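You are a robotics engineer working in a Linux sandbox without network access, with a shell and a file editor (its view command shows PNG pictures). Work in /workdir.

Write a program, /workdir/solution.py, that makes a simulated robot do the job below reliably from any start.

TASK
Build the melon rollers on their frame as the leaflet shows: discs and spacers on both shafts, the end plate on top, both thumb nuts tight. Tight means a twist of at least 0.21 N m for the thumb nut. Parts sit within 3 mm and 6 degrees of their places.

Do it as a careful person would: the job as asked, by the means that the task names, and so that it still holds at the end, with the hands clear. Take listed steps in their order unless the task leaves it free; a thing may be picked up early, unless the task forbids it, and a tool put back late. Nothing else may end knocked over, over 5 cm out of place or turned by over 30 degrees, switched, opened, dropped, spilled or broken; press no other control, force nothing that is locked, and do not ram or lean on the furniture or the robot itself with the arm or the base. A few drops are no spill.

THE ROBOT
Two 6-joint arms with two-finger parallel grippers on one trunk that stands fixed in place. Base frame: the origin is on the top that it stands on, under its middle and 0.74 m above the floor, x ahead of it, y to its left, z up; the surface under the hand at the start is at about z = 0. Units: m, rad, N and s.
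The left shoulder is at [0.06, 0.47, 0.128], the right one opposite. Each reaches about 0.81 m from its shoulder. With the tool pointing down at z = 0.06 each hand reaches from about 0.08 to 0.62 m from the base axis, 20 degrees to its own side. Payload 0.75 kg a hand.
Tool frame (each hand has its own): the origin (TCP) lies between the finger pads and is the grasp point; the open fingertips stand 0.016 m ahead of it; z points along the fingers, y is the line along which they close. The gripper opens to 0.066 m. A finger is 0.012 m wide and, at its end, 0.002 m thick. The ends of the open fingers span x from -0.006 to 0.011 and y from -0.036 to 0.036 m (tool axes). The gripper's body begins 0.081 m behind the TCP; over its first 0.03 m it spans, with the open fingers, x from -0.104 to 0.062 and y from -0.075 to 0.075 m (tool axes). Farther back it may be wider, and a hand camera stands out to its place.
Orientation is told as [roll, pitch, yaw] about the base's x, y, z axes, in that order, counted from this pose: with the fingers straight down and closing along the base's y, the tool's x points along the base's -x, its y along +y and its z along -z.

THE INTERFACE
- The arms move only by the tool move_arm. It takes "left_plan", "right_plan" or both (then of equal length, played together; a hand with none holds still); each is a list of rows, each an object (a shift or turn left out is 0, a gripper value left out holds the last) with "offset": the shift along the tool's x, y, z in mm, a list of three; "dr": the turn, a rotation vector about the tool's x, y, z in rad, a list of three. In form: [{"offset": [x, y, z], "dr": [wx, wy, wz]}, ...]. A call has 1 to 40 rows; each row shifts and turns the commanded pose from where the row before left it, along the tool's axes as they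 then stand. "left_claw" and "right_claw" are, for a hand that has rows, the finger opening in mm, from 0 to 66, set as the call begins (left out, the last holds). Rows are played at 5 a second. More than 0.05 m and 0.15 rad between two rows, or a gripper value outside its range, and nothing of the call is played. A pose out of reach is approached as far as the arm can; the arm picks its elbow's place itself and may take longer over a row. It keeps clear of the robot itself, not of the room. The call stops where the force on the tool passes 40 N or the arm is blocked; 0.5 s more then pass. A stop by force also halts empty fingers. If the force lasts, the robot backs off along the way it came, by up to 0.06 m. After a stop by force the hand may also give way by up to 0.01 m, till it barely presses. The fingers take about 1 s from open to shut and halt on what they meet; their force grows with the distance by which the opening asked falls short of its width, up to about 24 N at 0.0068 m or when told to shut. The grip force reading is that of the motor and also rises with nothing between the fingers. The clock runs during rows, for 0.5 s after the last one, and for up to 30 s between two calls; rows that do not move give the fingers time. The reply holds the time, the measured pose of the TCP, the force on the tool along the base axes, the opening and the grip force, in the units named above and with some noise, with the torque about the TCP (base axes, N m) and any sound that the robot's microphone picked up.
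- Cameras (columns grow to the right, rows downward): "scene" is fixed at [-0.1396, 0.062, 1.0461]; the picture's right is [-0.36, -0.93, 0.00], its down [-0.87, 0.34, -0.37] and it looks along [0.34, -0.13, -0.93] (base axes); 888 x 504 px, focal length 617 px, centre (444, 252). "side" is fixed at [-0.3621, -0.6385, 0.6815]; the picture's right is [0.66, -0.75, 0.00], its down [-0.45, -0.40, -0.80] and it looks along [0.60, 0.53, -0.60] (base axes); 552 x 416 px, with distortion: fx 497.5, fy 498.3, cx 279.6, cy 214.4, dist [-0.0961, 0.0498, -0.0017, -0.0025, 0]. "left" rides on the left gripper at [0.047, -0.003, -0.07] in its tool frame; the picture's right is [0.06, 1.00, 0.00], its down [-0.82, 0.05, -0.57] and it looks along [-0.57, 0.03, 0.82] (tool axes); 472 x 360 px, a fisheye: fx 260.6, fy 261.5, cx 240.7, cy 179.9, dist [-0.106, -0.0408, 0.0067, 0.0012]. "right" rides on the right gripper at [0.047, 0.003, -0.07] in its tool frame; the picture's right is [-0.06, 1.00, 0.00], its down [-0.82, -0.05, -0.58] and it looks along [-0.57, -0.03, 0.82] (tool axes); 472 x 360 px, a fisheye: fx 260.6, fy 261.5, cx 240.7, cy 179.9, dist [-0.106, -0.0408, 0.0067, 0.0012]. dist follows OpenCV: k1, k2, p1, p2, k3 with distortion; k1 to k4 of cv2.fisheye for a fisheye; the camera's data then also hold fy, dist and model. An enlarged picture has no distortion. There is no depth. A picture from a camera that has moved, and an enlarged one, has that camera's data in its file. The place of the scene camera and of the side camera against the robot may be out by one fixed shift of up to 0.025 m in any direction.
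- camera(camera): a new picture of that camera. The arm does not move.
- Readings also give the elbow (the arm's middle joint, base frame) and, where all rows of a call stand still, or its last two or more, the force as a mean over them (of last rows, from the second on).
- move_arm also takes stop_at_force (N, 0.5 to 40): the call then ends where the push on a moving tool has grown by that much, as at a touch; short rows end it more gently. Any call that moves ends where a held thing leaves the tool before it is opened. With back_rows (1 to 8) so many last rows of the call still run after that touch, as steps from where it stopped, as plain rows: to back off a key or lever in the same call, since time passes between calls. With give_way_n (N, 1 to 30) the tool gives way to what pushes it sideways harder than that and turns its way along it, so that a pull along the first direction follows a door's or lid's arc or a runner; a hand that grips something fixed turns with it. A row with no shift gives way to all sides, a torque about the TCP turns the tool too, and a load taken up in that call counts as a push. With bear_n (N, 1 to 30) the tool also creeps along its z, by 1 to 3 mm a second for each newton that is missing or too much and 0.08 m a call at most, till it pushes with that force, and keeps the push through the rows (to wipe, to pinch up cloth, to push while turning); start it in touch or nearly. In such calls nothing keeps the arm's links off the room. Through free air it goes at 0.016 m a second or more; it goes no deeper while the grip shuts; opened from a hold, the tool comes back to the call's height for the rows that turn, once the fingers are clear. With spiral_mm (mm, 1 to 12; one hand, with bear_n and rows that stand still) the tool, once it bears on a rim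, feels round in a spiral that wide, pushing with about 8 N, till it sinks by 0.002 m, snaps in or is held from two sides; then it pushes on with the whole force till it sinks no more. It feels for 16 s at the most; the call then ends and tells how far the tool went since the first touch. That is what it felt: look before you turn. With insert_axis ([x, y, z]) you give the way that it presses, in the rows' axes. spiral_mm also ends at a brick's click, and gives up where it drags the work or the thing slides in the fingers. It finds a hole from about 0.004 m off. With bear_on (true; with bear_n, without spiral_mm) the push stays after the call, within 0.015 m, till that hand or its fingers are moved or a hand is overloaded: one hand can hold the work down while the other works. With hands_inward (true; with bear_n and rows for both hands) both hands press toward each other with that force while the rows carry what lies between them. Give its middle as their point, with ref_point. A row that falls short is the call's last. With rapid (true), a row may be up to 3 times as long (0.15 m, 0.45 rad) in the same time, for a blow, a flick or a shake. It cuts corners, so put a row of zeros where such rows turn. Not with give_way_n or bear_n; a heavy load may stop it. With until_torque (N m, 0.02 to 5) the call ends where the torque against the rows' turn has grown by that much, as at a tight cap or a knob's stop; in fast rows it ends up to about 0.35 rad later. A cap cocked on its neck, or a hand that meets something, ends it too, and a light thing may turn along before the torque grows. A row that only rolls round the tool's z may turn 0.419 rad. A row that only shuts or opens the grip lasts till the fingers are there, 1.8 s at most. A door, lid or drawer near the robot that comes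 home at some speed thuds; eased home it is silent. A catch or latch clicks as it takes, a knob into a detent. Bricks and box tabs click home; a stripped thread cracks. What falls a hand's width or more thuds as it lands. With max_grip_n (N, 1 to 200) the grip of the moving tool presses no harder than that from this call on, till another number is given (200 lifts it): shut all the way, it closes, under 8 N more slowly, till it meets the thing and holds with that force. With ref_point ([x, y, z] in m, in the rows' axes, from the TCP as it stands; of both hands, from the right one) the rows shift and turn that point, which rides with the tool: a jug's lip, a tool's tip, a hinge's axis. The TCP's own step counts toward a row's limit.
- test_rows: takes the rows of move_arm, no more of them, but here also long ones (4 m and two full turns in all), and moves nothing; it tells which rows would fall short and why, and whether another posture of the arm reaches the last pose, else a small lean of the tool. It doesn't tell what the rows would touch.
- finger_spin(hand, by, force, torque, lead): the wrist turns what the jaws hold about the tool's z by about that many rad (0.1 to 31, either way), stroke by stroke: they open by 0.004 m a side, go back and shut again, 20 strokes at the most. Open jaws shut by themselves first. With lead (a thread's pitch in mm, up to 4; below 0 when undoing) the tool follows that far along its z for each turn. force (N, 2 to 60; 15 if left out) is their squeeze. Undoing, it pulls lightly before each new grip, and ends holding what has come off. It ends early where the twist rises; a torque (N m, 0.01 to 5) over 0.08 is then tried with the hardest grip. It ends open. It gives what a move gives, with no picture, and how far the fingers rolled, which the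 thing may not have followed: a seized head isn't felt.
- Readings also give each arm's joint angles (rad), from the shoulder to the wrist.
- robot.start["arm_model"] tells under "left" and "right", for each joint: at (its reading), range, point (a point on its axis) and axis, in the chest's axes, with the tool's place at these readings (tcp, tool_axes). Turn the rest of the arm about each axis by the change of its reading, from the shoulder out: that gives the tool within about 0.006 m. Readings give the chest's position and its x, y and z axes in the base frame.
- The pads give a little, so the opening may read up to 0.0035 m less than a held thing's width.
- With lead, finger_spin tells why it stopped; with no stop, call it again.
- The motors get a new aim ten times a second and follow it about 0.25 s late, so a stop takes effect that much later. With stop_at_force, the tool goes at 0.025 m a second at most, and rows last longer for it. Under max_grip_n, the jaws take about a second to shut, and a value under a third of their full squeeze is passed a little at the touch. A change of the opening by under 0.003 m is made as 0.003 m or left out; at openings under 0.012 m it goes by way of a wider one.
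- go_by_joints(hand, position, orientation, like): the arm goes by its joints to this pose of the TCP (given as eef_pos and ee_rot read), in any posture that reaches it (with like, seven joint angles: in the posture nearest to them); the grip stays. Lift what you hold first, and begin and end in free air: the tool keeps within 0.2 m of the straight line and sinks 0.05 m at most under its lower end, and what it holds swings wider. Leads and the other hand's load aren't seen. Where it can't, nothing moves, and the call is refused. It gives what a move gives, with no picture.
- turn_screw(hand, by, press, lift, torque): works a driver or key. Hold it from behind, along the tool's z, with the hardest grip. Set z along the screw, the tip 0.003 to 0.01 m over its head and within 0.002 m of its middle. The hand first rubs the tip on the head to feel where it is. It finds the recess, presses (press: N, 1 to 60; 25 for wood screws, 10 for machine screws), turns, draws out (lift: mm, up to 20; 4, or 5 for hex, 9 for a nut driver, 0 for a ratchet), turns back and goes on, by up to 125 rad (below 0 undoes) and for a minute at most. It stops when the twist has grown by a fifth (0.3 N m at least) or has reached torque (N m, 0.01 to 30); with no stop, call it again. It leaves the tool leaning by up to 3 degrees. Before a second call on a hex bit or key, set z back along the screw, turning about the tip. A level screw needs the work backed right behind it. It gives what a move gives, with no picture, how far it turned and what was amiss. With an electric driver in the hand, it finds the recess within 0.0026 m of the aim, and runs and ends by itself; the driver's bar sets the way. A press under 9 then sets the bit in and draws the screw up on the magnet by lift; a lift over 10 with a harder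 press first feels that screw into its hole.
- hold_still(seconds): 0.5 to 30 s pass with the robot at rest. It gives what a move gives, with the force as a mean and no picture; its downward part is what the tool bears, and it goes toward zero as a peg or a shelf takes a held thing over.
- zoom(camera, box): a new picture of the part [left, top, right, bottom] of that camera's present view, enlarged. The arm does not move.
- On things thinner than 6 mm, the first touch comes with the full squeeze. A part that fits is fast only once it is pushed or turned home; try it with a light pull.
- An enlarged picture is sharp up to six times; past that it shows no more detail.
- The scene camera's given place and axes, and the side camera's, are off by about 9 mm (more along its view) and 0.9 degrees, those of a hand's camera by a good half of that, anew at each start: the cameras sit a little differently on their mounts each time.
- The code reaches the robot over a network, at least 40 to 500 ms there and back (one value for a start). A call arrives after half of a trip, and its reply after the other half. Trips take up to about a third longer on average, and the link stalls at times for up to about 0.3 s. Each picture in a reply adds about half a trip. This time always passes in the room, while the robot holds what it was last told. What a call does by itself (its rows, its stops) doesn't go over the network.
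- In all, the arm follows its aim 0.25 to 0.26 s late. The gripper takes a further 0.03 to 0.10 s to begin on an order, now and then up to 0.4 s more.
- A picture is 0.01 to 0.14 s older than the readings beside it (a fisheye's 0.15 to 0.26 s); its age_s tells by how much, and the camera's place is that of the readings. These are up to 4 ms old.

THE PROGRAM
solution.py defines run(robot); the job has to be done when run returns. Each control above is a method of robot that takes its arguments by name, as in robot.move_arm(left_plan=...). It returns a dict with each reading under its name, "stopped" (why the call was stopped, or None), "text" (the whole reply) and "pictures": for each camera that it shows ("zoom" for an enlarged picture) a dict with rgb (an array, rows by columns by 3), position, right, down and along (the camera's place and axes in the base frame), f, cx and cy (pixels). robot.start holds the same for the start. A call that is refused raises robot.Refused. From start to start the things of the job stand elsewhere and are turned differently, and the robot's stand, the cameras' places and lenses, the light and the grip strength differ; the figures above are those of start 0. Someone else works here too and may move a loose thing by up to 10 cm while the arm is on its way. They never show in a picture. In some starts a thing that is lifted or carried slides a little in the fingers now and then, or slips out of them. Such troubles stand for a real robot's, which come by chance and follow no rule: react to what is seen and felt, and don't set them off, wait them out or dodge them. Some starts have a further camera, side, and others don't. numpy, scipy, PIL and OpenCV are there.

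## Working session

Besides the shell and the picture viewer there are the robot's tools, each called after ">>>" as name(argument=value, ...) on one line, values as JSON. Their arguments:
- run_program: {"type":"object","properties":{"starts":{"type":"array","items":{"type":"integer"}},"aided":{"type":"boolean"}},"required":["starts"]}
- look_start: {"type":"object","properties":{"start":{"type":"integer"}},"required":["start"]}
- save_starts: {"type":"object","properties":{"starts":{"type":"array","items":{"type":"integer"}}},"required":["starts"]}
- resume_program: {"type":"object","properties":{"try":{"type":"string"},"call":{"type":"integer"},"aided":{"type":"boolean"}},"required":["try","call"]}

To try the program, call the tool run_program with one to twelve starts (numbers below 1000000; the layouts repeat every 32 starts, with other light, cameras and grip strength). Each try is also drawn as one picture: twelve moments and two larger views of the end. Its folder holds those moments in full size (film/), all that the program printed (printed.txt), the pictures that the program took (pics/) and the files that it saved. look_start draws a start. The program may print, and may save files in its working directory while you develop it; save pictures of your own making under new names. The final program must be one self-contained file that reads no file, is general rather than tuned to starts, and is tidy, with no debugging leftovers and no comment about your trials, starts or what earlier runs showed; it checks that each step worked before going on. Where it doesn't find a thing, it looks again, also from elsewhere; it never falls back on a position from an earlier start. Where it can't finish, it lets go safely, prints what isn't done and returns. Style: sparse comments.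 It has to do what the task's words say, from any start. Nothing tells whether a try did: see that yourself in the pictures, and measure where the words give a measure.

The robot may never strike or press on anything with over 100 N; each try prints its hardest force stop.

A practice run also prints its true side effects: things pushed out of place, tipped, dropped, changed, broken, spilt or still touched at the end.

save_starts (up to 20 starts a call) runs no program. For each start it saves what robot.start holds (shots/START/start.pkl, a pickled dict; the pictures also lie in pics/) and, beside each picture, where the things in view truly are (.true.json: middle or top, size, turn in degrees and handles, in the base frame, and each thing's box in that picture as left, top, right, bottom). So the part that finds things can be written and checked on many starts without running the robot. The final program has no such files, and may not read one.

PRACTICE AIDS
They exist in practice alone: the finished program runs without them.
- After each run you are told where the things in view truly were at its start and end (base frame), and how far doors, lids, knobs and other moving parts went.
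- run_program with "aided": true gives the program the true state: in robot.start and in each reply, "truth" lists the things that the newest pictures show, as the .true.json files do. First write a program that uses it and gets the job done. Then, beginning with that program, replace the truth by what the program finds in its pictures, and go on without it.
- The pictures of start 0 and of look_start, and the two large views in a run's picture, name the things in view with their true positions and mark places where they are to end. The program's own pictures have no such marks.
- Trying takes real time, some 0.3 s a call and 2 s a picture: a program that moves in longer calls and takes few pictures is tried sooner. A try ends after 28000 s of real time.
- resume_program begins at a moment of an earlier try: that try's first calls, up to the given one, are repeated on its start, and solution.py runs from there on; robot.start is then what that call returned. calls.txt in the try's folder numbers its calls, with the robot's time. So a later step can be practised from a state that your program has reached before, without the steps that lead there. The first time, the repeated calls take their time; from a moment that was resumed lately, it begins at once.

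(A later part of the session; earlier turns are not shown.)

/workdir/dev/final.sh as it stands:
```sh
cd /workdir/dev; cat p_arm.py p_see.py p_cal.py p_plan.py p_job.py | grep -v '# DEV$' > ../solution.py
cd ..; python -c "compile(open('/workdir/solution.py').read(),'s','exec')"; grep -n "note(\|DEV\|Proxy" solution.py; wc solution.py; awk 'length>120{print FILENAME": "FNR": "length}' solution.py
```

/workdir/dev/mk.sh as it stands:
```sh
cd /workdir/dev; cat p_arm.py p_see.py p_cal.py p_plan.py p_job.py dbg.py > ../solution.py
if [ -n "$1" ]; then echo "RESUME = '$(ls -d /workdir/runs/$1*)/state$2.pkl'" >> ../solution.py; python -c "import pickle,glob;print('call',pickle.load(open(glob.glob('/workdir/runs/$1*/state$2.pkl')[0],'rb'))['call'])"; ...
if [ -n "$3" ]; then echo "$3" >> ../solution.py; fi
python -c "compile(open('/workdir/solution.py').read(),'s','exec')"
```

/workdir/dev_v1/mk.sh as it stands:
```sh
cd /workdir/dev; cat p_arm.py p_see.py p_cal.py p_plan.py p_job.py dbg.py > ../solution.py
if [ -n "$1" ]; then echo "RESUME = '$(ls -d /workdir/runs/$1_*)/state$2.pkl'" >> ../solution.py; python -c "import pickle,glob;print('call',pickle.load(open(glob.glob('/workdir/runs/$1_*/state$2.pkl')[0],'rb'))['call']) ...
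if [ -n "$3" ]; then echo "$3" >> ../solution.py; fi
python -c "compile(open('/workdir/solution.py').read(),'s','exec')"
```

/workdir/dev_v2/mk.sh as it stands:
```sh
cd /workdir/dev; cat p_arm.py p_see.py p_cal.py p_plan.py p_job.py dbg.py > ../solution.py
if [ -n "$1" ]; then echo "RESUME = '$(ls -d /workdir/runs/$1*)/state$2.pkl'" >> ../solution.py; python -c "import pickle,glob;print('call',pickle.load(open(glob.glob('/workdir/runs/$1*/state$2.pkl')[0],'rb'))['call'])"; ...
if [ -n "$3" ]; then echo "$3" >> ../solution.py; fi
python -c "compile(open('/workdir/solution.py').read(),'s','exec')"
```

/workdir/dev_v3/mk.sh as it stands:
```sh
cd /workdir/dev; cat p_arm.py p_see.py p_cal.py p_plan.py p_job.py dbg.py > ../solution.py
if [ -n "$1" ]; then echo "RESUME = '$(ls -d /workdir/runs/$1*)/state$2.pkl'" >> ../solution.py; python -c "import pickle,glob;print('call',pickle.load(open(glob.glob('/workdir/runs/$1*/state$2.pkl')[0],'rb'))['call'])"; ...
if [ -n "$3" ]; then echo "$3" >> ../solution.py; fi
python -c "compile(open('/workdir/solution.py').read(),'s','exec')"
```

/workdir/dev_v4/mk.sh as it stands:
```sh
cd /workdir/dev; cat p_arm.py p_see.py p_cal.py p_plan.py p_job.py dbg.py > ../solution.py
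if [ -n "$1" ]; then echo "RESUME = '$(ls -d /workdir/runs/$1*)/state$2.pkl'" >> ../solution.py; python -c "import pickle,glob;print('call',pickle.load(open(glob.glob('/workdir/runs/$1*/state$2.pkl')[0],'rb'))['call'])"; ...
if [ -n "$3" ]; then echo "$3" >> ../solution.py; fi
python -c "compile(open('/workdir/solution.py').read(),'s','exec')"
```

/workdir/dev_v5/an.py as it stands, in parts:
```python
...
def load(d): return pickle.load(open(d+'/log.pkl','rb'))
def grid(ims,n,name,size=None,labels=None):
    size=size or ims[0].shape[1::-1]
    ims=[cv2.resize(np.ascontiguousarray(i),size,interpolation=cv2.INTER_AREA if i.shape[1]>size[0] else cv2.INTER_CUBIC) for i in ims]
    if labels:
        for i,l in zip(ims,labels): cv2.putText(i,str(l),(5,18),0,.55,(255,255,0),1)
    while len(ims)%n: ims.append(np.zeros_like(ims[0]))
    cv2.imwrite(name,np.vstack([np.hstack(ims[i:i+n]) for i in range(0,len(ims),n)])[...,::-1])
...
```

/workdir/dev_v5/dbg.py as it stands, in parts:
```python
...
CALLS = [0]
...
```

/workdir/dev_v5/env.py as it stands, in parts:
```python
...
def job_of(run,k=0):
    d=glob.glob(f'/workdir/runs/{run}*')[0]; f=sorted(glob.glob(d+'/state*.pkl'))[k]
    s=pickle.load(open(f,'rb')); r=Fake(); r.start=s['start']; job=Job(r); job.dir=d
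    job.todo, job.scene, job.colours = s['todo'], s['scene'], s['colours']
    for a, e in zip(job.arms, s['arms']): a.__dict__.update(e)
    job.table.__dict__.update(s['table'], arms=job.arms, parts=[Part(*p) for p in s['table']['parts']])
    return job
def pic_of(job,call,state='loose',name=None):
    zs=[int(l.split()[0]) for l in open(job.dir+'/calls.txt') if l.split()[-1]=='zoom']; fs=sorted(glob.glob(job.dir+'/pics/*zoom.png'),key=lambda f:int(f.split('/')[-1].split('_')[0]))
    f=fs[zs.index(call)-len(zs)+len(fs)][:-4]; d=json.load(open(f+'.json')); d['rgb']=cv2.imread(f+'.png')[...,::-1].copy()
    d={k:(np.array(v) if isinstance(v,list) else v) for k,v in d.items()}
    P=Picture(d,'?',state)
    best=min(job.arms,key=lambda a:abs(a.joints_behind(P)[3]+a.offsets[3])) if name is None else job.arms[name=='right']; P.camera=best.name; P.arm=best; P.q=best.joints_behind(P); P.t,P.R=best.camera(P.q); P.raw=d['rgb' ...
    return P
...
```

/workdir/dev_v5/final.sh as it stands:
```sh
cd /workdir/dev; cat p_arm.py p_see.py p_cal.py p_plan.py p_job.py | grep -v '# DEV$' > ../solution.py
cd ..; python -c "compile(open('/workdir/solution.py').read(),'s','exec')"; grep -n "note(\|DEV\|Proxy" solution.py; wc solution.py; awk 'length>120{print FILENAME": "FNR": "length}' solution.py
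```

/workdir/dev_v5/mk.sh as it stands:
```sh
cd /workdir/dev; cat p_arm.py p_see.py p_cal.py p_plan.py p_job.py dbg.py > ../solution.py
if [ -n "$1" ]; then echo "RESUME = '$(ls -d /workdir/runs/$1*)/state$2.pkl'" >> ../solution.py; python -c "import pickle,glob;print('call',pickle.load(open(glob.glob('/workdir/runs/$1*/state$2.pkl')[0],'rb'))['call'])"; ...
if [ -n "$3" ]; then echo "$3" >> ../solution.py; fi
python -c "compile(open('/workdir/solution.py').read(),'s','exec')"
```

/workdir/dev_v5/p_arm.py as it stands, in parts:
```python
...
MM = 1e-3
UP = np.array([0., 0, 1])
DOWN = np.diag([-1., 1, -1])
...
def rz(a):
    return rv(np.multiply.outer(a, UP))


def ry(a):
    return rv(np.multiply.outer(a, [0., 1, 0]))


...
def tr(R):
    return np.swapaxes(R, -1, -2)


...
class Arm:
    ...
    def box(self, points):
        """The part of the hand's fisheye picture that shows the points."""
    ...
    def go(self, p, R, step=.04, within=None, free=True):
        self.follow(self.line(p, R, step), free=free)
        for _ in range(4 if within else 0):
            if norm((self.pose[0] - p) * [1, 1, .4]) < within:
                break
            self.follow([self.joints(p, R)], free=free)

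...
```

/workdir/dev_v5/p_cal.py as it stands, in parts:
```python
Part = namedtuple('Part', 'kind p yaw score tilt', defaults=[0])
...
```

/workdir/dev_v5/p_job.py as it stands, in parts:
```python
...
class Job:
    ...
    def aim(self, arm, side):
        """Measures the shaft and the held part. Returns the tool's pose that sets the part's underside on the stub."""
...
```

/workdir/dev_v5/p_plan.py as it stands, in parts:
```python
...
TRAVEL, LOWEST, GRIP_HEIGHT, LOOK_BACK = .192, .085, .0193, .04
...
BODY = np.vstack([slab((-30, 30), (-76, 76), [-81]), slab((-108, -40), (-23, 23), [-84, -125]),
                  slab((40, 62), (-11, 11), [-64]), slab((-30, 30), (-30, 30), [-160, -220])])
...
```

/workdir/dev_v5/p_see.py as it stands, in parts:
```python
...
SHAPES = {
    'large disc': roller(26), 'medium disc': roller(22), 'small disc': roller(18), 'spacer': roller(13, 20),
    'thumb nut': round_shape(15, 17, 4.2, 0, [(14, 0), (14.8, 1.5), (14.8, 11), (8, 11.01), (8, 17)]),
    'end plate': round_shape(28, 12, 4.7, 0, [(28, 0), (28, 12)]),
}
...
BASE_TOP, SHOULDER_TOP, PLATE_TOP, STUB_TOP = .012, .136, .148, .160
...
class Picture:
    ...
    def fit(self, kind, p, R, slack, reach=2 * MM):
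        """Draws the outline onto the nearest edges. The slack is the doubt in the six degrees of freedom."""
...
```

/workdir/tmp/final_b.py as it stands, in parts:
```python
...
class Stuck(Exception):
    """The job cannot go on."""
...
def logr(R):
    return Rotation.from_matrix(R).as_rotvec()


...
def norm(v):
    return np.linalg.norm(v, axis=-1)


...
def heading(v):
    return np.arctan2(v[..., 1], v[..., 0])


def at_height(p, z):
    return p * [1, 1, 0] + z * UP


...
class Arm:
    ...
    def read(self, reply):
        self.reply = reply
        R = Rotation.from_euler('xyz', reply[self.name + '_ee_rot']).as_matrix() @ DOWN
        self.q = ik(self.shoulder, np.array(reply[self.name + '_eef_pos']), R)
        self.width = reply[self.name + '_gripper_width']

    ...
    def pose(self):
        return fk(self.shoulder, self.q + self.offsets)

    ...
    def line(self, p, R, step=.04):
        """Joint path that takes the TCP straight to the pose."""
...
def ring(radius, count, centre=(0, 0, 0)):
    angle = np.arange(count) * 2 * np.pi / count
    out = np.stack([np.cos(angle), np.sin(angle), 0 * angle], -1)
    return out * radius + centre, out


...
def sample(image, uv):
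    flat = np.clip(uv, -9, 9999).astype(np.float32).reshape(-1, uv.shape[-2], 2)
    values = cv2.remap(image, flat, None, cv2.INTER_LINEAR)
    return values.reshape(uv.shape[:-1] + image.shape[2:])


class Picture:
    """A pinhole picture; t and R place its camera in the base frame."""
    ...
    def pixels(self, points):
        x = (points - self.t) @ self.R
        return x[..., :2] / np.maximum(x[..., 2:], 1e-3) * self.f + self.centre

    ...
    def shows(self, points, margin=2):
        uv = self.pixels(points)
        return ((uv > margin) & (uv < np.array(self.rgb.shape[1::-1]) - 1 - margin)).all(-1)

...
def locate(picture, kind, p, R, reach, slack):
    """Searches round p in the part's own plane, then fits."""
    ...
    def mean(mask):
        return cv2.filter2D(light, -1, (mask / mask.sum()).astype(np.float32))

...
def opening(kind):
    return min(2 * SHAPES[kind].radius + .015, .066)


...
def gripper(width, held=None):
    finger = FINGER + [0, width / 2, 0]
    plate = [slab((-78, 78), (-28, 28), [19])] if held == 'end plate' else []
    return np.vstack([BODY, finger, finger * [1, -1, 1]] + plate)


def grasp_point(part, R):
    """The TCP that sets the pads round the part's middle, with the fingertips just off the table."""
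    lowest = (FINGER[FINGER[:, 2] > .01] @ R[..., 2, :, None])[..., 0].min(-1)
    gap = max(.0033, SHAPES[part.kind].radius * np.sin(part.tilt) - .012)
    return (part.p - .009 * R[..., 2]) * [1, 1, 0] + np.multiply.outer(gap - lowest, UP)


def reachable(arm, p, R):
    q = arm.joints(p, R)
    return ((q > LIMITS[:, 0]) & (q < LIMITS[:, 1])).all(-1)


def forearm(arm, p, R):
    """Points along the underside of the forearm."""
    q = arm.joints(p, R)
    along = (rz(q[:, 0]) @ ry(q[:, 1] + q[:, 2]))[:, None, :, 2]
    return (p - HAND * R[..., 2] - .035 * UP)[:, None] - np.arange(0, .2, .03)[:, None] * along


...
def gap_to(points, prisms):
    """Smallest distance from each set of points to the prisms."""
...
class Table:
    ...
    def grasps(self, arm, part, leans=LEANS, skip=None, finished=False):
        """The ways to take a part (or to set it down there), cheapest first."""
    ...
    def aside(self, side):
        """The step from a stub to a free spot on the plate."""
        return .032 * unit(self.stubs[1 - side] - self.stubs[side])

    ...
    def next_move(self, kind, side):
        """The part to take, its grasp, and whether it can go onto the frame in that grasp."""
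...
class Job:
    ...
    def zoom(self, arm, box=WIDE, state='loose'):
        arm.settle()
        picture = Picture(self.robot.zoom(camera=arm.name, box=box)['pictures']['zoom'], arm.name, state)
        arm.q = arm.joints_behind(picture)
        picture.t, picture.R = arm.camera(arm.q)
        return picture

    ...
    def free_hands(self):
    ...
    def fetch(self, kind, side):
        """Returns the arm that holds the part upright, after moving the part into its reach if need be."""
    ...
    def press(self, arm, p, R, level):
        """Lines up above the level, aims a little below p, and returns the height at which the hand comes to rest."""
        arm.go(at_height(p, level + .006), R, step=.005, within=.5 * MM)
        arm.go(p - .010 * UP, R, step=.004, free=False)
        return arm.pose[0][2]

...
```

View /workdir/tmp/a.png

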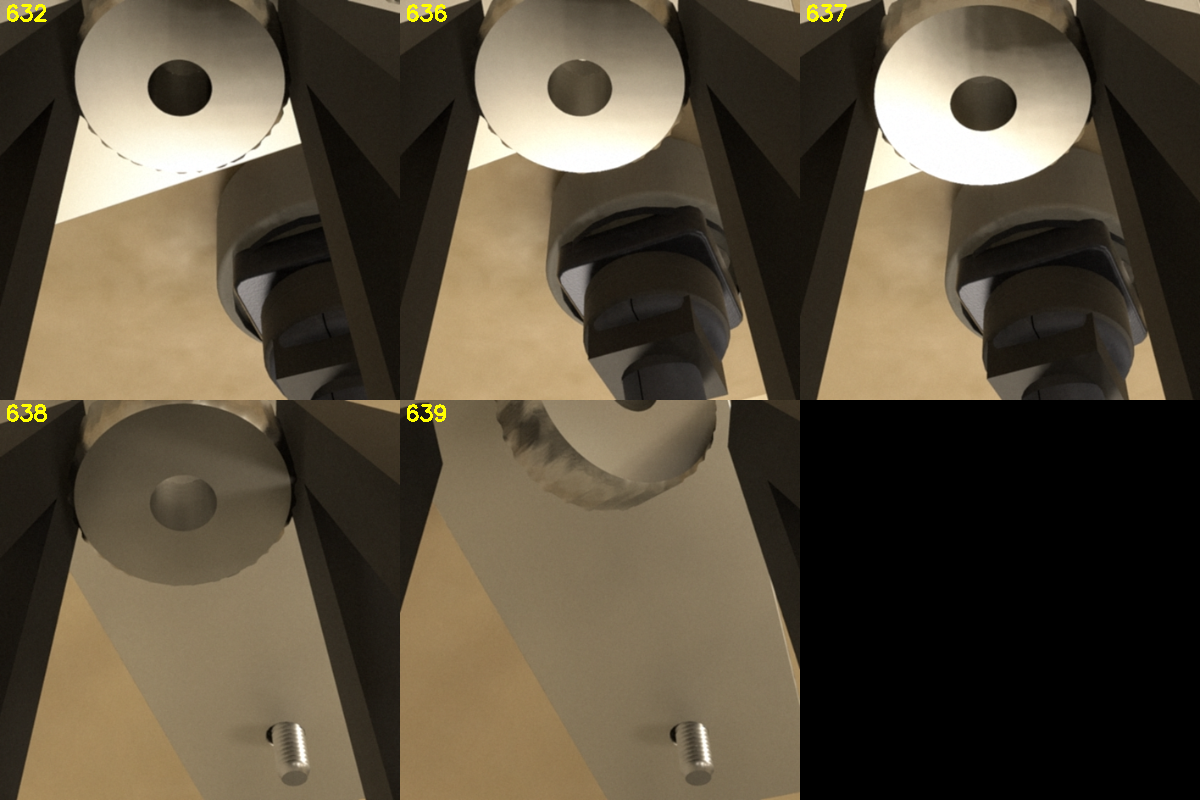

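```bash
cd /workdir && cat > tmp/x1.py <<'E'

def pose_now(self, arm):
    shape = SHAPES[arm.held]
    p, R = arm.pose
    top = (shape.height - GRIP_HEIGHT) * UP
    picture = self.zoom(arm, arm.box(p + ring(shape.radius + .008, 8, top)[0] @ DOWN @ R.T), 'held')
    picture.t, picture.R = DOWN @ arm.mount[0], DOWN @ arm.mount[1]
    out = []
    for tilt in (.02, .15):
        slack = [2 * MM, MM, 2 * MM, .01, tilt, .02]
        rough = [locate(picture, arm.held, top + z * MM * UP, np.eye(3), 6 * MM, slack) for z in (3, 0, -3, -6)]
        t, axes, score = max((picture.fit(arm.held, *fit[:2], slack, MM) for fit in rough), key=last)
        out += [t * 1e3, round(np.degrees(logr(axes))[1], 1), round(score, 2)]
    return out

def build(self):
    table = self.table
    for dx, dy in OFFS:
        try:
            self.free_hands() if not any(a.held for a in self.arms) else 0
            arm = next((a for a in self.arms if a.held), None) or self.fetch('thumb nut', 0)
            touch, R = self.aim(arm, 0)
            print('off', dx, dy, 'before', *pose_now(self, arm))
            touch = touch + R @ [dx * MM, dy * MM, 0]
            beside, rise = touch + self.table.aside(0), STUB_TOP - PLATE_TOP
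            arm.go(beside + .01 * UP, R)
            level = self.press(arm, beside - rise * UP, R, touch[2] - rise) + rise
            arm.go(at_height(beside, level + .008), R, step=.01)
            arm.go(at_height(touch, level + .008), R, step=.02)
            h = self.press(arm, at_height(touch, level), R, level)
            print('   sank', round((level - h) * 1e3, 1), R.T @ (arm.pose[0] - touch) * 1e3, 'after', *pose_now(self, arm), CALLS[0])
            arm.go(at_height(touch, level + .008), R, step=.004, free=False)
            o = pose_now(self, arm)
            print('   lifted', round((arm.pose[0][2] - level) * 1e3, 1), arm.force, arm.width, *o)
            if arm.pose[0][2] < level + .003: break
            if abs(o[4]) > 4:
                self.rise(arm); self.free_hands()
        except Setback as e:
            print('setback', e); self.free_hands()
    raise Stuck('x')
Job.build = build
Job.withdraw = lambda self: None
E
bash dev/mk.sh 044_start21028 15; cat tmp/x1.py >> solution.py; echo "OFFS=[(2.5,0),(-2.5,0),(0,2.5),(2,0),(-2,0),(1.5,0),(-1.5,0),(0,-1.5),(0,0),(0,0)]" >> solution.py
```

```text
call 635
```

>>> resume_program(try="044_start21028", call=635)

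```text
start 21028: the program ran to its end; ended at 1653 s after 324 calls; force stops 0; side effects: roll nut b is still touched; picture: runs/050_start21028/film.png
truly, at the start (base frame, m): large disc middle [0.216, -0.213, 0.009], turned -123.0 degrees; large disc middle [0.148, 0.347, 0.009], turned -12.0 degrees; medium disc middle [0.372, -0.275, 0.009], turned 168.0 degrees; medium disc middle [0.062, 0.329, 0.009], turned 30.0 degrees; small disc middle [0.272, -0.087, 0.009], turned -128.0 degrees; small disc middle [0.298, -0.314, 0.009], turned 170.0 degrees; spacer sleeve middle [0.375, 0.339, 0.01], turned 86.0 degrees; spacer sleeve middle [0.256, 0.417, 0.01], turned -136.0 degrees; small disc middle [-0.028, -0.107, 0.009], turned 14.0 degrees; small disc middle [0.234, -0.458, 0.009], turned -25.0 degrees; medium disc middle [0.341, 0.194, 0.009], turned -117.0 degrees; medium disc middle [0.312, -0.163, 0.009], turned 165.0 degrees; large disc middle [0.164, 0.182, 0.009], turned -57.0 degrees; large disc middle [0.221, -0.301, 0.009], turned 48.0 degrees; end plate middle [0.31, 0.068, 0.006], turned -169.0 degrees; thumb nut middle [0.011, 0.221, 0.009], turned 86.0 degrees
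truly, at the end (base frame, m): large disc middle [0.175, -0.045, 0.021], turned -110.0 degrees; large disc middle [0.176, 0.043, 0.125], turned -31.0 degrees; medium disc middle [0.176, -0.045, 0.108], turned -154.0 degrees; medium disc middle [0.176, 0.043, 0.108], turned -41.0 degrees; small disc middle [0.176, -0.044, 0.054], turned -123.0 degrees; small disc middle [0.176, -0.045, 0.091], turned -151.0 degrees; spacer sleeve middle [0.176, 0.043, 0.073], turned 39.0 degrees; spacer sleeve middle [0.176, -0.045, 0.073], turned -117.0 degrees; small disc middle [0.176, 0.043, 0.091], turned -15.0 degrees; small disc middle [0.176, 0.043, 0.054], turned 120.0 degrees; medium disc middle [0.176, 0.043, 0.037], turned -144.0 degrees; medium disc middle [0.175, -0.045, 0.037], turned -166.0 degrees; large disc middle [0.176, 0.043, 0.021], turned -54.0 degrees; large disc middle [0.176, -0.045, 0.125], turned 78.0 degrees; end plate middle [0.176, 0.0, 0.142], turned 90.0 degrees; thumb nut middle [0.011, 0.221, 0.009], turned 86.0 degrees
9] 0.2 0.81 [-0.2 -0.2 -0.9] 0.2 0.81
   sank 5.0 [-2.3 -0.2  4.6] after [ 3.9 -0.2  1.3] 20.8 0.81 [ 3.4 -0.1  2.1] 21.8 0.85 716
   lifted 7.8 [ 0.5  0.5 -0.5] 0.0282 [ 3.8 -0.2  1.4] 20.9 0.83 [ 3.5 -0.2  2.1] 21.8 0.87
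off 0 2.5 before [-0.4 -0.2 -2.4] -0.1 0.82 [-0.4 -0.3 -2.4] -0.3 0.81
   sank 0.9 [-0.2  0.1  1.5] after [-0.6 -0.  -0.2] 0.1 0.8 [-0.6 -0.  -0.2] 0.1 0.8 758
   lifted 9.9 [-0.5  1.  -2.2] 0.0282 [-0.5 -0.1 -0.4] -0.2 0.85 [-0.5 -0.1 -0.5] -0.2 0.85
off 2 0 before [-0.5 -0.1 -0.5] -0.3 0.78 [-0.5 -0.1 -0.5] -0.3 0.79
   sank 5.7 [-1.4 -0.5  6.4] after [-0.1 -0.2  1.9] -0.8 0.77 [-0.  -0.2  1.8] -1.0 0.77 780
   lifted 7.4 [ 0.2  0.4 -1.9] 0.0282 [-0.  -0.1  1.8] -0.5 0.82 [-0.  -0.1  1.8] -0.6 0.82
off -2 0 before [-0.2 -0.1  2.1] -0.1 0.75 [-0.2 -0.1  2.1] -0.1 0.75
   sank 6.6 [-1.9 -0.8  4.6] after [ 4.9  2.4 -7.2] -2.5 0.25 [ 5.6  2.6 -8.4] -5.4 0.25 801
   lifted 8.1 [ 1.4  2.1 -1.3] 0.0279 [ 4.4  2.4 -6.3] -1.0 0.25 [-0.1  1.4  2.3] 5.6 0.24
off 1.5 0 before [-0.1 -0.2 -2.7] -0.1 0.84 [-0.  -0.3 -2.8] -0.2 0.84
   sank 5.4 [ 2.  -0.4  3.7] after [  0.5  -0.1 -13.5] -0.6 0.29 [-3.6 -0.1  0. ] -18.3 0.55 847
   lifted 10.8 [ 0.5  0.6 -0.9] 0.0282 [-0.4 -0.4 -1.9] -1.5 0.34 [-3.6 -0.1  0. ] -18.7 0.61
off -1.5 0 before [-1.  -0.3 -3. ] -0.1 0.81 [-1.  -0.3 -2.9] -0.0 0.82
   sank 1.1 [0.2 0.5 0.7] after [-0.9 -0.2 -1.8] 1.7 0.85 [-0.8 -0.2 -2.1] 1.3 0.84 893
   lifted 9.1 [ 0.  -0.2 -2.8] 0.0282 [-0.9 -0.2 -1.8] 1.7 0.89 [-1.  -0.1 -1.5] 2.3 0.88
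off 0 -1.5 before [-0.7 -0.2 -2.1] 1.2 0.83 [-0.7 -0.2 -2.1] 1.2 0.82
   sank 4.6 [0.3 0.5 4.6] after [-1.  -0.2 -1.3] 0.9 0.8 [-1.  -0.2 -1.2] 1.0 0.79 913
   lifted 8.5 [2.3 8.7 2.9] 0.0282 [-1.  -0.1 -1.5] 0.8 0.88 [-1.  -0.1 -1.5] 0.9 0.88
off 0 0 before [-0.8 -0.2 -1.7] 0.4 0.79 [-0.8 -0.2 -1.7] 0.4 0.8
   sank 3.7 [0.2 1.  3.6] after [-0.8  0.2  2.3] 1.4 0.8 [-0.8  0.2  2.3] 1.5 0.8 934
   lifted 8.6 [ 0.1  2.8 -0.3] 0.0282 [-0.9  0.2  2.5] 1.7 0.83 [-0.9  0.2  2.5] 1.8 0.82
off 0 0 before [-1.   0.2  2.6] 1.7 0.73 [-0.8  0.2  2.3] 1.5 0.73
   sank 5.8 [ 0.9 -0.3  3.4] after [-0.7 -0.1  2. ] 1.0 0.8 [-0.7 -0.1  2. ] 1.0 0.8 956
   lifted 8.9 [-0.4 -2.1 -4.4] 0.0282 [-0.8 -0.   2.1] 1.5 0.86 [-0.8 -0.   2.2] 1.7 0.86
Traceback (most recent call last):
  File "solution.py", line 1481, in run
    job.build()
    ~~~~~~~~~^^
  File "solution.py", line 1575, in build
    raise Stuck('x')
<run_path>.Stuck: x
Stopped: x. Not done: thumb nut (shaft 1), thumb nut (shaft 2)
time 1652.7 left 2
```

```bash
cd /workdir && bash dev/final.sh; cat > tmp/t40.py <<'E'
exec(open('/workdir/dev/env.py').read())
job=job_of('044_start30024',10); t=job.table; arm=job.arms[1]
print(arm.shoulder, np.degrees(arm.offsets))
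t.parts=[]
for d in ((0,0),(.002,0),(-.002,0),(0,.002),(0,-.002),(-.003,-.002)):
    part=Part('medium disc',np.array([.167+d[0],-.416+d[1],.017]),0,1); t.parts=[part]
    g=t.grasps(arm,part)
    print(d,[(round(np.degrees(heading(x.R@DOWN[0]))),round(np.degrees(x.lean)),round(x.cost,1)) for x in g], t.next_move('medium disc',0) is not None)
part=Part('medium disc',np.array([.167,-.416,.017]),0,1); t.parts=[part]
rad=heading(part.p-arm.shoulder); print('radial',np.degrees(rad))
for base in (rad,rad+np.pi):
  for dy in (-15,-10,-5,0,5,10,15):
    row=[]
    for lean in (-31,-25,-18,-10,0,10,18,25,31):
        R=(rz(base+np.radians(dy))@ry(-np.radians(lean))@DOWN)[None]; p=grasp_point(part,R)
        a=reachable(arm,p,R)[0]; b=reachable(arm,at_height(p,TRAVEL),R)[0]
        pts=p[:,None]+gripper(opening(part.kind))@tr(R); allp=np.hstack([pts,forearm(arm,p,R)])
        gaps=[gap_to(allp,[pr])[0] for pr in t.robot[5:8]]+[pts[0,:len(BODY),2].min()-.012]
        row.append(f'{int(a)}{int(b)} '+','.join(f'{x*1e3:.0f}' for x in gaps[:2]+gaps[3:]))
    print(round(np.degrees(base-rad)),dy,' | '.join(row))
E
python tmp/t40.py
```

```text
 1458  9114 70500 solution.py
[ 0.06 -0.47  0.13] [ 1.16  0.19  0.13 -2.65  0.06  0.66]
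(0, 0) [(30, -31, np.float64(6.5)), (30, -25, np.float64(7.0)), (30, -18, np.float64(8.2)), (30, -10, np.float64(12.3))] True
(0.002, 0) [(30, -31, np.float64(5.1)), (30, -25, np.float64(5.4)), (30, -18, np.float64(6.5)), (20, -31, np.float64(6.6)), (20, -25, np.float64(7.0)), (20, -18, np.float64(8.1)), (30, -10, np.float64(10.1)), (20, -10, np.float64(11.1))] True
(-0.002, 0) [(30, -18, np.float64(10.1))] True
(0, 0.002) [(30, -31, np.float64(5.2)), (30, -25, np.float64(5.6)), (30, -18, np.float64(6.7)), (30, -10, np.float64(10.8)), (20, -10, np.float64(12.7))] True
(0, -0.002) [(30, -18, np.float64(9.8))] True
(-0.003, -0.002) [] False
radial 26.8641315751609
0 -15 11 -2,34,24 | 11 -2,25,39 | 11 -2,14,55 | 11 -1,2,72 | 11 -0,-11,71 | 11 1,-21,61 | 01 3,-28,51 | 01 2,-33,42 | 01 0,-36,33
0 -10 11 0,35,24 | 11 0,25,39 | 11 1,14,55 | 11 1,2,72 | 11 2,-11,71 | 11 4,-23,61 | 01 3,-30,51 | 01 2,-35,42 | 01 0,-39,33
0 -5 11 3,36,24 | 11 3,26,39 | 11 3,15,55 | 11 4,3,72 | 11 4,-11,71 | 11 4,-22,61 | 01 3,-30,51 | 01 2,-36,42 | 01 0,-39,33
0 0 11 6,36,24 | 11 6,27,39 | 11 6,16,55 | 11 7,4,72 | 11 5,-10,71 | 11 4,-22,61 | 01 3,-30,51 | 01 2,-35,42 | 01 2,-39,33
0 5 11 3,36,24 | 11 3,26,39 | 11 3,15,55 | 11 4,3,72 | 11 4,-11,71 | 11 4,-22,61 | 01 3,-30,51 | 01 2,-36,42 | 01 0,-39,33
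0 10 11 0,35,24 | 11 0,25,39 | 11 1,14,55 | 11 1,2,72 | 11 2,-11,71 | 11 4,-23,61 | 01 3,-30,51 | 01 2,-35,42 | 01 0,-39,33
0 15 11 -2,34,24 | 11 -2,25,39 | 11 -2,14,55 | 11 -1,2,72 | 11 -0,-11,71 | 11 1,-21,61 | 01 3,-28,51 | 01 2,-33,42 | 01 0,-36,33
180 -15 01 -0,-60,24 | 01 1,-60,39 | 01 2,-60,55 | 11 3,-58,72 | 00 4,-57,71 | 00 3,-41,61 | 00 2,-25,51 | 00 1,-10,42 | 00 1,4,33
180 -10 01 -0,-66,24 | 01 1,-66,39 | 01 2,-66,55 | 00 3,-63,72 | 00 4,-58,71 | 00 5,-40,61 | 00 5,-24,51 | 00 4,-8,42 | 00 4,5,33
180 -5 01 2,-64,24 | 01 2,-65,39 | 00 3,-65,55 | 00 4,-64,72 | 00 5,-56,71 | 00 8,-39,61 | 00 7,-22,51 | 00 7,-7,42 | 00 6,7,33
180 0 00 5,-60,24 | 00 5,-60,39 | 00 6,-60,55 | 00 6,-60,72 | 00 8,-54,71 | 00 9,-37,61 | 00 10,-21,51 | 00 9,-6,42 | 00 9,8,33
180 5 01 2,-64,24 | 01 2,-65,39 | 00 3,-65,55 | 00 4,-64,72 | 00 5,-56,71 | 00 8,-39,61 | 00 7,-22,51 | 00 7,-7,42 | 00 6,7,33
180 10 01 -0,-66,24 | 01 1,-66,39 | 01 2,-66,55 | 10 3,-63,72 | 00 4,-58,71 | 00 5,-40,61 | 00 5,-24,51 | 00 4,-8,42 | 00 4,5,33
180 15 01 -0,-60,24 | 01 1,-60,39 | 01 2,-60,55 | 11 3,-58,72 | 00 4,-57,71 | 00 3,-41,61 | 00 2,-25,51 | 00 1,-10,42 | 00 1,4,33
```

```bash
cd /workdir && cat > tmp/t41.py <<'E'
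exec(open('/workdir/dev/env.py').read())
job=job_of('044_start21028',15); arm=job.arms[1]
def load_pic(f,state):
    d=json.load(open(f[:-4]+'.json')); d['rgb']=cv2.imread(f)[...,::-1].copy()
    d={k:(np.array(v) if isinstance(v,list) else v) for k,v in d.items()}
    return Picture(d,'right',state)
for r,c in (('046',632),('049',636),('045',637),('047',638)):
    P=load_pic(glob.glob(f'runs/{r}_start21028/pics/*zoom.png')[0],'held')
    P.t,P.R=DOWN@arm.mount[0],DOWN@arm.mount[1]
    top=(.017-GRIP_HEIGHT)*UP; out=[]
    for tilt in (.02,.05,.15):
        slack=[2*MM,MM,2*MM,.01,tilt,.02]
        rough=[locate(P,'thumb nut',top+z*MM*UP,np.eye(3),6*MM,slack) for z in (3,0,-3,-6)]
        t,axes,score=max((P.fit('thumb nut',*f[:2],slack,MM) for f in rough),key=last)
        out+=[t*1e3,round(np.degrees(logr(axes))[1],1),round(score,2)]
    print(c,*out)
E
python tmp/t41.py; grep -h "held thumb" runs/03[345]_*/log.txt | cut -d' ' -f5- | awk '{print}' | python -c "
import sys,re,numpy as np
a=np.array([[float(x) for x in re.findall(r'-?\d+\.?\d*',l)] for l in sys.stdin]); print(len(a),a.mean(0),a.std(0),a.min(0),a.max(0),sep='\n')"
```

```text
632 [-1.19 -0.25 -1.02] -0.9 0.47 [-0.79 -0.31 -1.75] -1.9 0.49 [-0.85 -0.32 -1.62] -1.6 0.48
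636 [-0.77 -0.37 -1.66] 0.1 0.59 [-0.79 -0.35 -1.6 ] 0.2 0.59 [-0.81 -0.35 -1.55] 0.4 0.59
637 [-0.1   0.2   1.35] 3.5 0.75 [-0.38  0.21  1.87] 4.4 0.75 [-0.47  0.21  2.04] 4.6 0.75
638 [-0.49  0.25  2.01] 3.5 0.61 [-0.86  0.26  2.7 ] 4.6 0.62 [-0.88  0.26  2.74] 4.7 0.62
69
[ 0.04637681 -0.03043478 -2.19855072 -0.02173913  0.14927536  0.
  0.72463768]
[0.87535992 0.15445495 1.16027143 0.23644074 0.3277606  0.
 0.13698175]
[-1.9  -0.3  -5.3  -0.5  -0.6  -0.    0.48]
[ 2.1  0.3  0.1  0.6  1.  -0.   0.9]
```

```bash
cd /workdir && cat > tmp/t42.py <<'E'
exec(open('/workdir/dev/env.py').read())
import re
rows=[]
for d in sorted(glob.glob('/workdir/runs/03[0-5]_*')+glob.glob('/workdir/runs/02[5-9]_*')):
    if not os.path.exists(d+'/log.txt'): continue
    for l in open(d+'/log.txt'):
        w=l.split()
        if len(w)>2 and w[1]=='held' and w[2]=='thumb': rows.append((float(w[-1]),d.split('/')[-1],int(w[0]),l.strip()))
rows.sort(); print(len(rows),[r[0] for r in rows[:25]])
ims=[];labs=[]
for s,d,c,l in rows[:12]:
    dd='/workdir/runs/'+d
    zs=[int(l.split()[0]) for l in open(dd+'/calls.txt') if l.split()[-1]=='zoom']; fs=sorted(glob.glob(dd+'/pics/*zoom.png'),key=lambda f:int(f.split('/')[-1].split('_')[0]))
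    try: ims.append(cv2.imread(fs[zs.index(c)-len(zs)+len(fs)])[...,::-1].copy()); labs.append(f'{d} {c} {s}'); print(d,l)
    except Exception as e: print(d,e)
grid(ims,4,'tmp/a.png',(300,300),labs)
E
python tmp/t42.py
```

```text
83 [0.48, 0.49, 0.49, 0.5, 0.5, 0.51, 0.51, 0.53, 0.53, 0.54, 0.54, 0.56, 0.56, 0.56, 0.57, 0.57, 0.57, 0.58, 0.58, 0.58, 0.59, 0.6, 0.61, 0.61, 0.62]
033_start14 944 held thumb nut [-0.8  0.1 -2.5] [ 0.1  0.2 -0. ] 0.48
026_start34 840 held thumb nut [0.1 0.1 0.4] [-0.1  0.3  0. ] 0.49
034_start28 769 held thumb nut [-0.9  0.1 -2.5] [ 0.1  0.4 -0. ] 0.49
034_start21 1006 held thumb nut [ 1.6  0.2 -2.6] [-0.1  0.1  0. ] 0.5
035_start86 670 held thumb nut [ 0.4  0.2 -1.2] [ 0.1  0.3 -0. ] 0.5
035_start86 782 held thumb nut [ 0.2  0.1 -1.8] [ 0.2 -0.5  0. ] 0.51
035_start91 914 held thumb nut [-1.3  0.1 -1. ] [ 0.   0.3 -0. ] 0.51
033_start11 771 held thumb nut [-0.6  0.  -1.4] [ 0.1 -0.  -0. ] 0.53
034_start21 872 held thumb nut [ 0.2  0.1 -2.8] [-0.   0.2  0. ] 0.53
034_start20 807 held thumb nut [ 0.1  0.  -3.9] [ 0.1 -0.2  0. ] 0.54
035_start67 756 held thumb nut [ 0.5  0.1 -2.8] [-0.1  0.2  0. ] 0.54
026_start37 859 held thumb nut [ 0.8  0.1 -2.5] [ 0.5  0.1 -0. ] 0.56
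```

View /workdir/tmp/a.png

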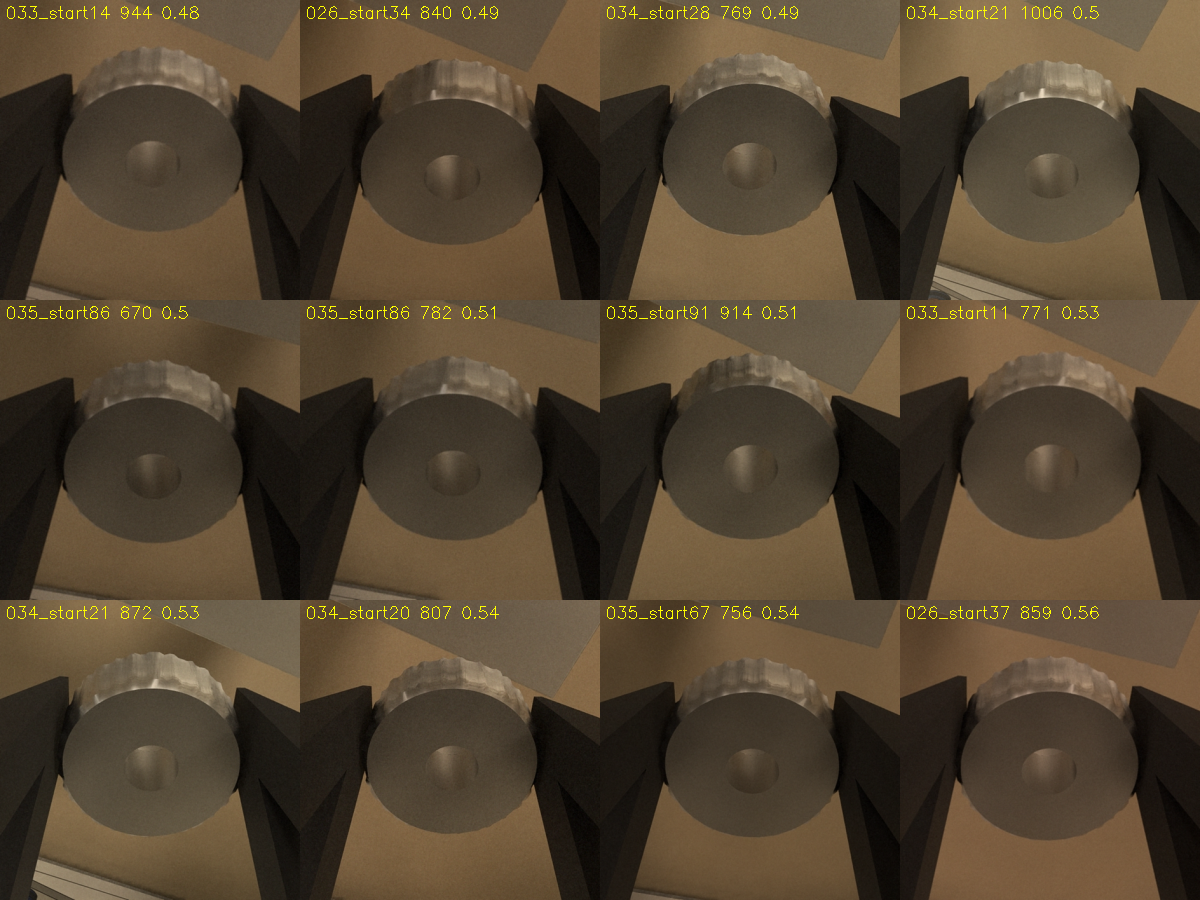

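```bash
cd /workdir && cat > tmp/t43.py <<'E'
exec(open('/workdir/dev/env.py').read())
ims=[]
for run in ('044_start30024','044_start21028'):
    job=job_of(run,0)
    zs=[int(l.split()[0]) for l in open(job.dir+'/calls.txt') if l.split()[-1]=='zoom']
    for ai,arm in enumerate(job.arms):
        pics=[pic_of(job,c,name=arm.name) for c in zs[4+12*ai:16+12*ai]]
        x,y=np.meshgrid(np.arange(.15,-.15,-.0005),np.arange(.15,-.15,-.0005),indexing='ij')
        pts=np.stack([x,y,0*x],-1)+at_height(arm.shoulder,0.0)
        sc=[]
        for c in zs[:4]:
            P=pic_of(job,c,name='left'); P.t,P.R=job.scene; sc.append(P)
        for src in (pics,sc):
            L=np.ma.array([sample(P.rgb,P.pixels(pts)) for P in src],mask=[np.repeat((~P.shows(pts)|(((pts-P.t)@P.R[:,2])<.02))[...,None],3,-1) for P in src])
            im=np.clip(L.max(0).filled(0)*1.3,0,255).astype(np.uint8).copy()
            for a in np.radians(np.arange(0,360,45)):
                p=np.array([[-np.sin(a),-np.cos(a)],[-np.sin(a+np.pi/4),-np.cos(a+np.pi/4)]])*.106/.0005+300
                cv2.line(im,tuple(np.int32(p[0])),tuple(np.int32(p[1])),(255,0,255),1)
            ims.append(im)
grid(ims,4,'tmp/a.png',(400,400),list(range(8)))
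E
python tmp/t43.py
```

```text
(no output)
```

View /workdir/tmp/a.png

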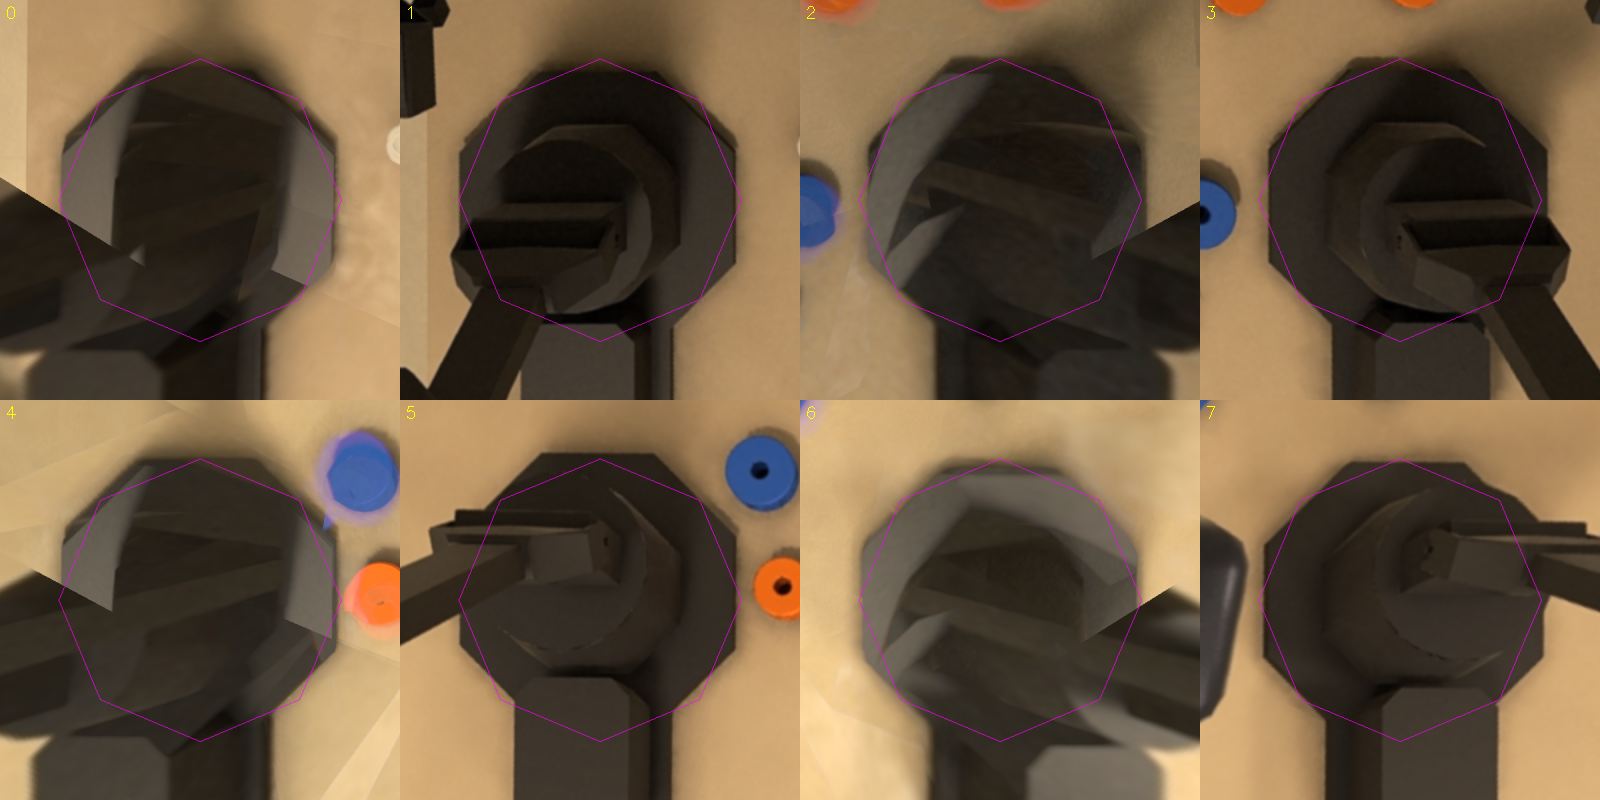

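```bash
cd /workdir && cat > tmp/t44.py <<'E'
exec(open('/workdir/dev/env.py').read())
job=job_of('044_start30024',0); job.dir=glob.glob('/workdir/runs/043_start30024')[0]
zs=[int(l.split()[0]) for l in open(job.dir+'/calls.txt') if l.split()[-1]=='zoom']
p=np.array([.167,-.416,.01]); ims=[];labs=[]
for c in zs:
    if c<400: continue
    P=pic_of(job,c,name='right')
    if abs(P.told[0][2]-1.0)<.3: P.t,P.R=job.scene
    elif norm(P.t-P.told[0])>.03: continue
    if P.shows(p[None],20)[0] and (p-P.t)@P.R[:,2]>.05:
        uv=P.pixels(p); h=.06*P.f/norm(p-P.t); k=150/h
        ims.append(np.clip(cv2.warpAffine(P.raw,np.array([[k,0,150-k*uv[0]],[0,k,150-k*uv[1]]]),(300,300),flags=cv2.INTER_CUBIC)*1.5,0,255).astype(np.uint8)); labs.append(c)
print(labs); grid(ims[:12],4,'tmp/a.png',(300,300),labs[:12])
E
python tmp/t44.py
```

```text
[457, 539, 542, 548, 551, 557, 563, 569, 572]
```

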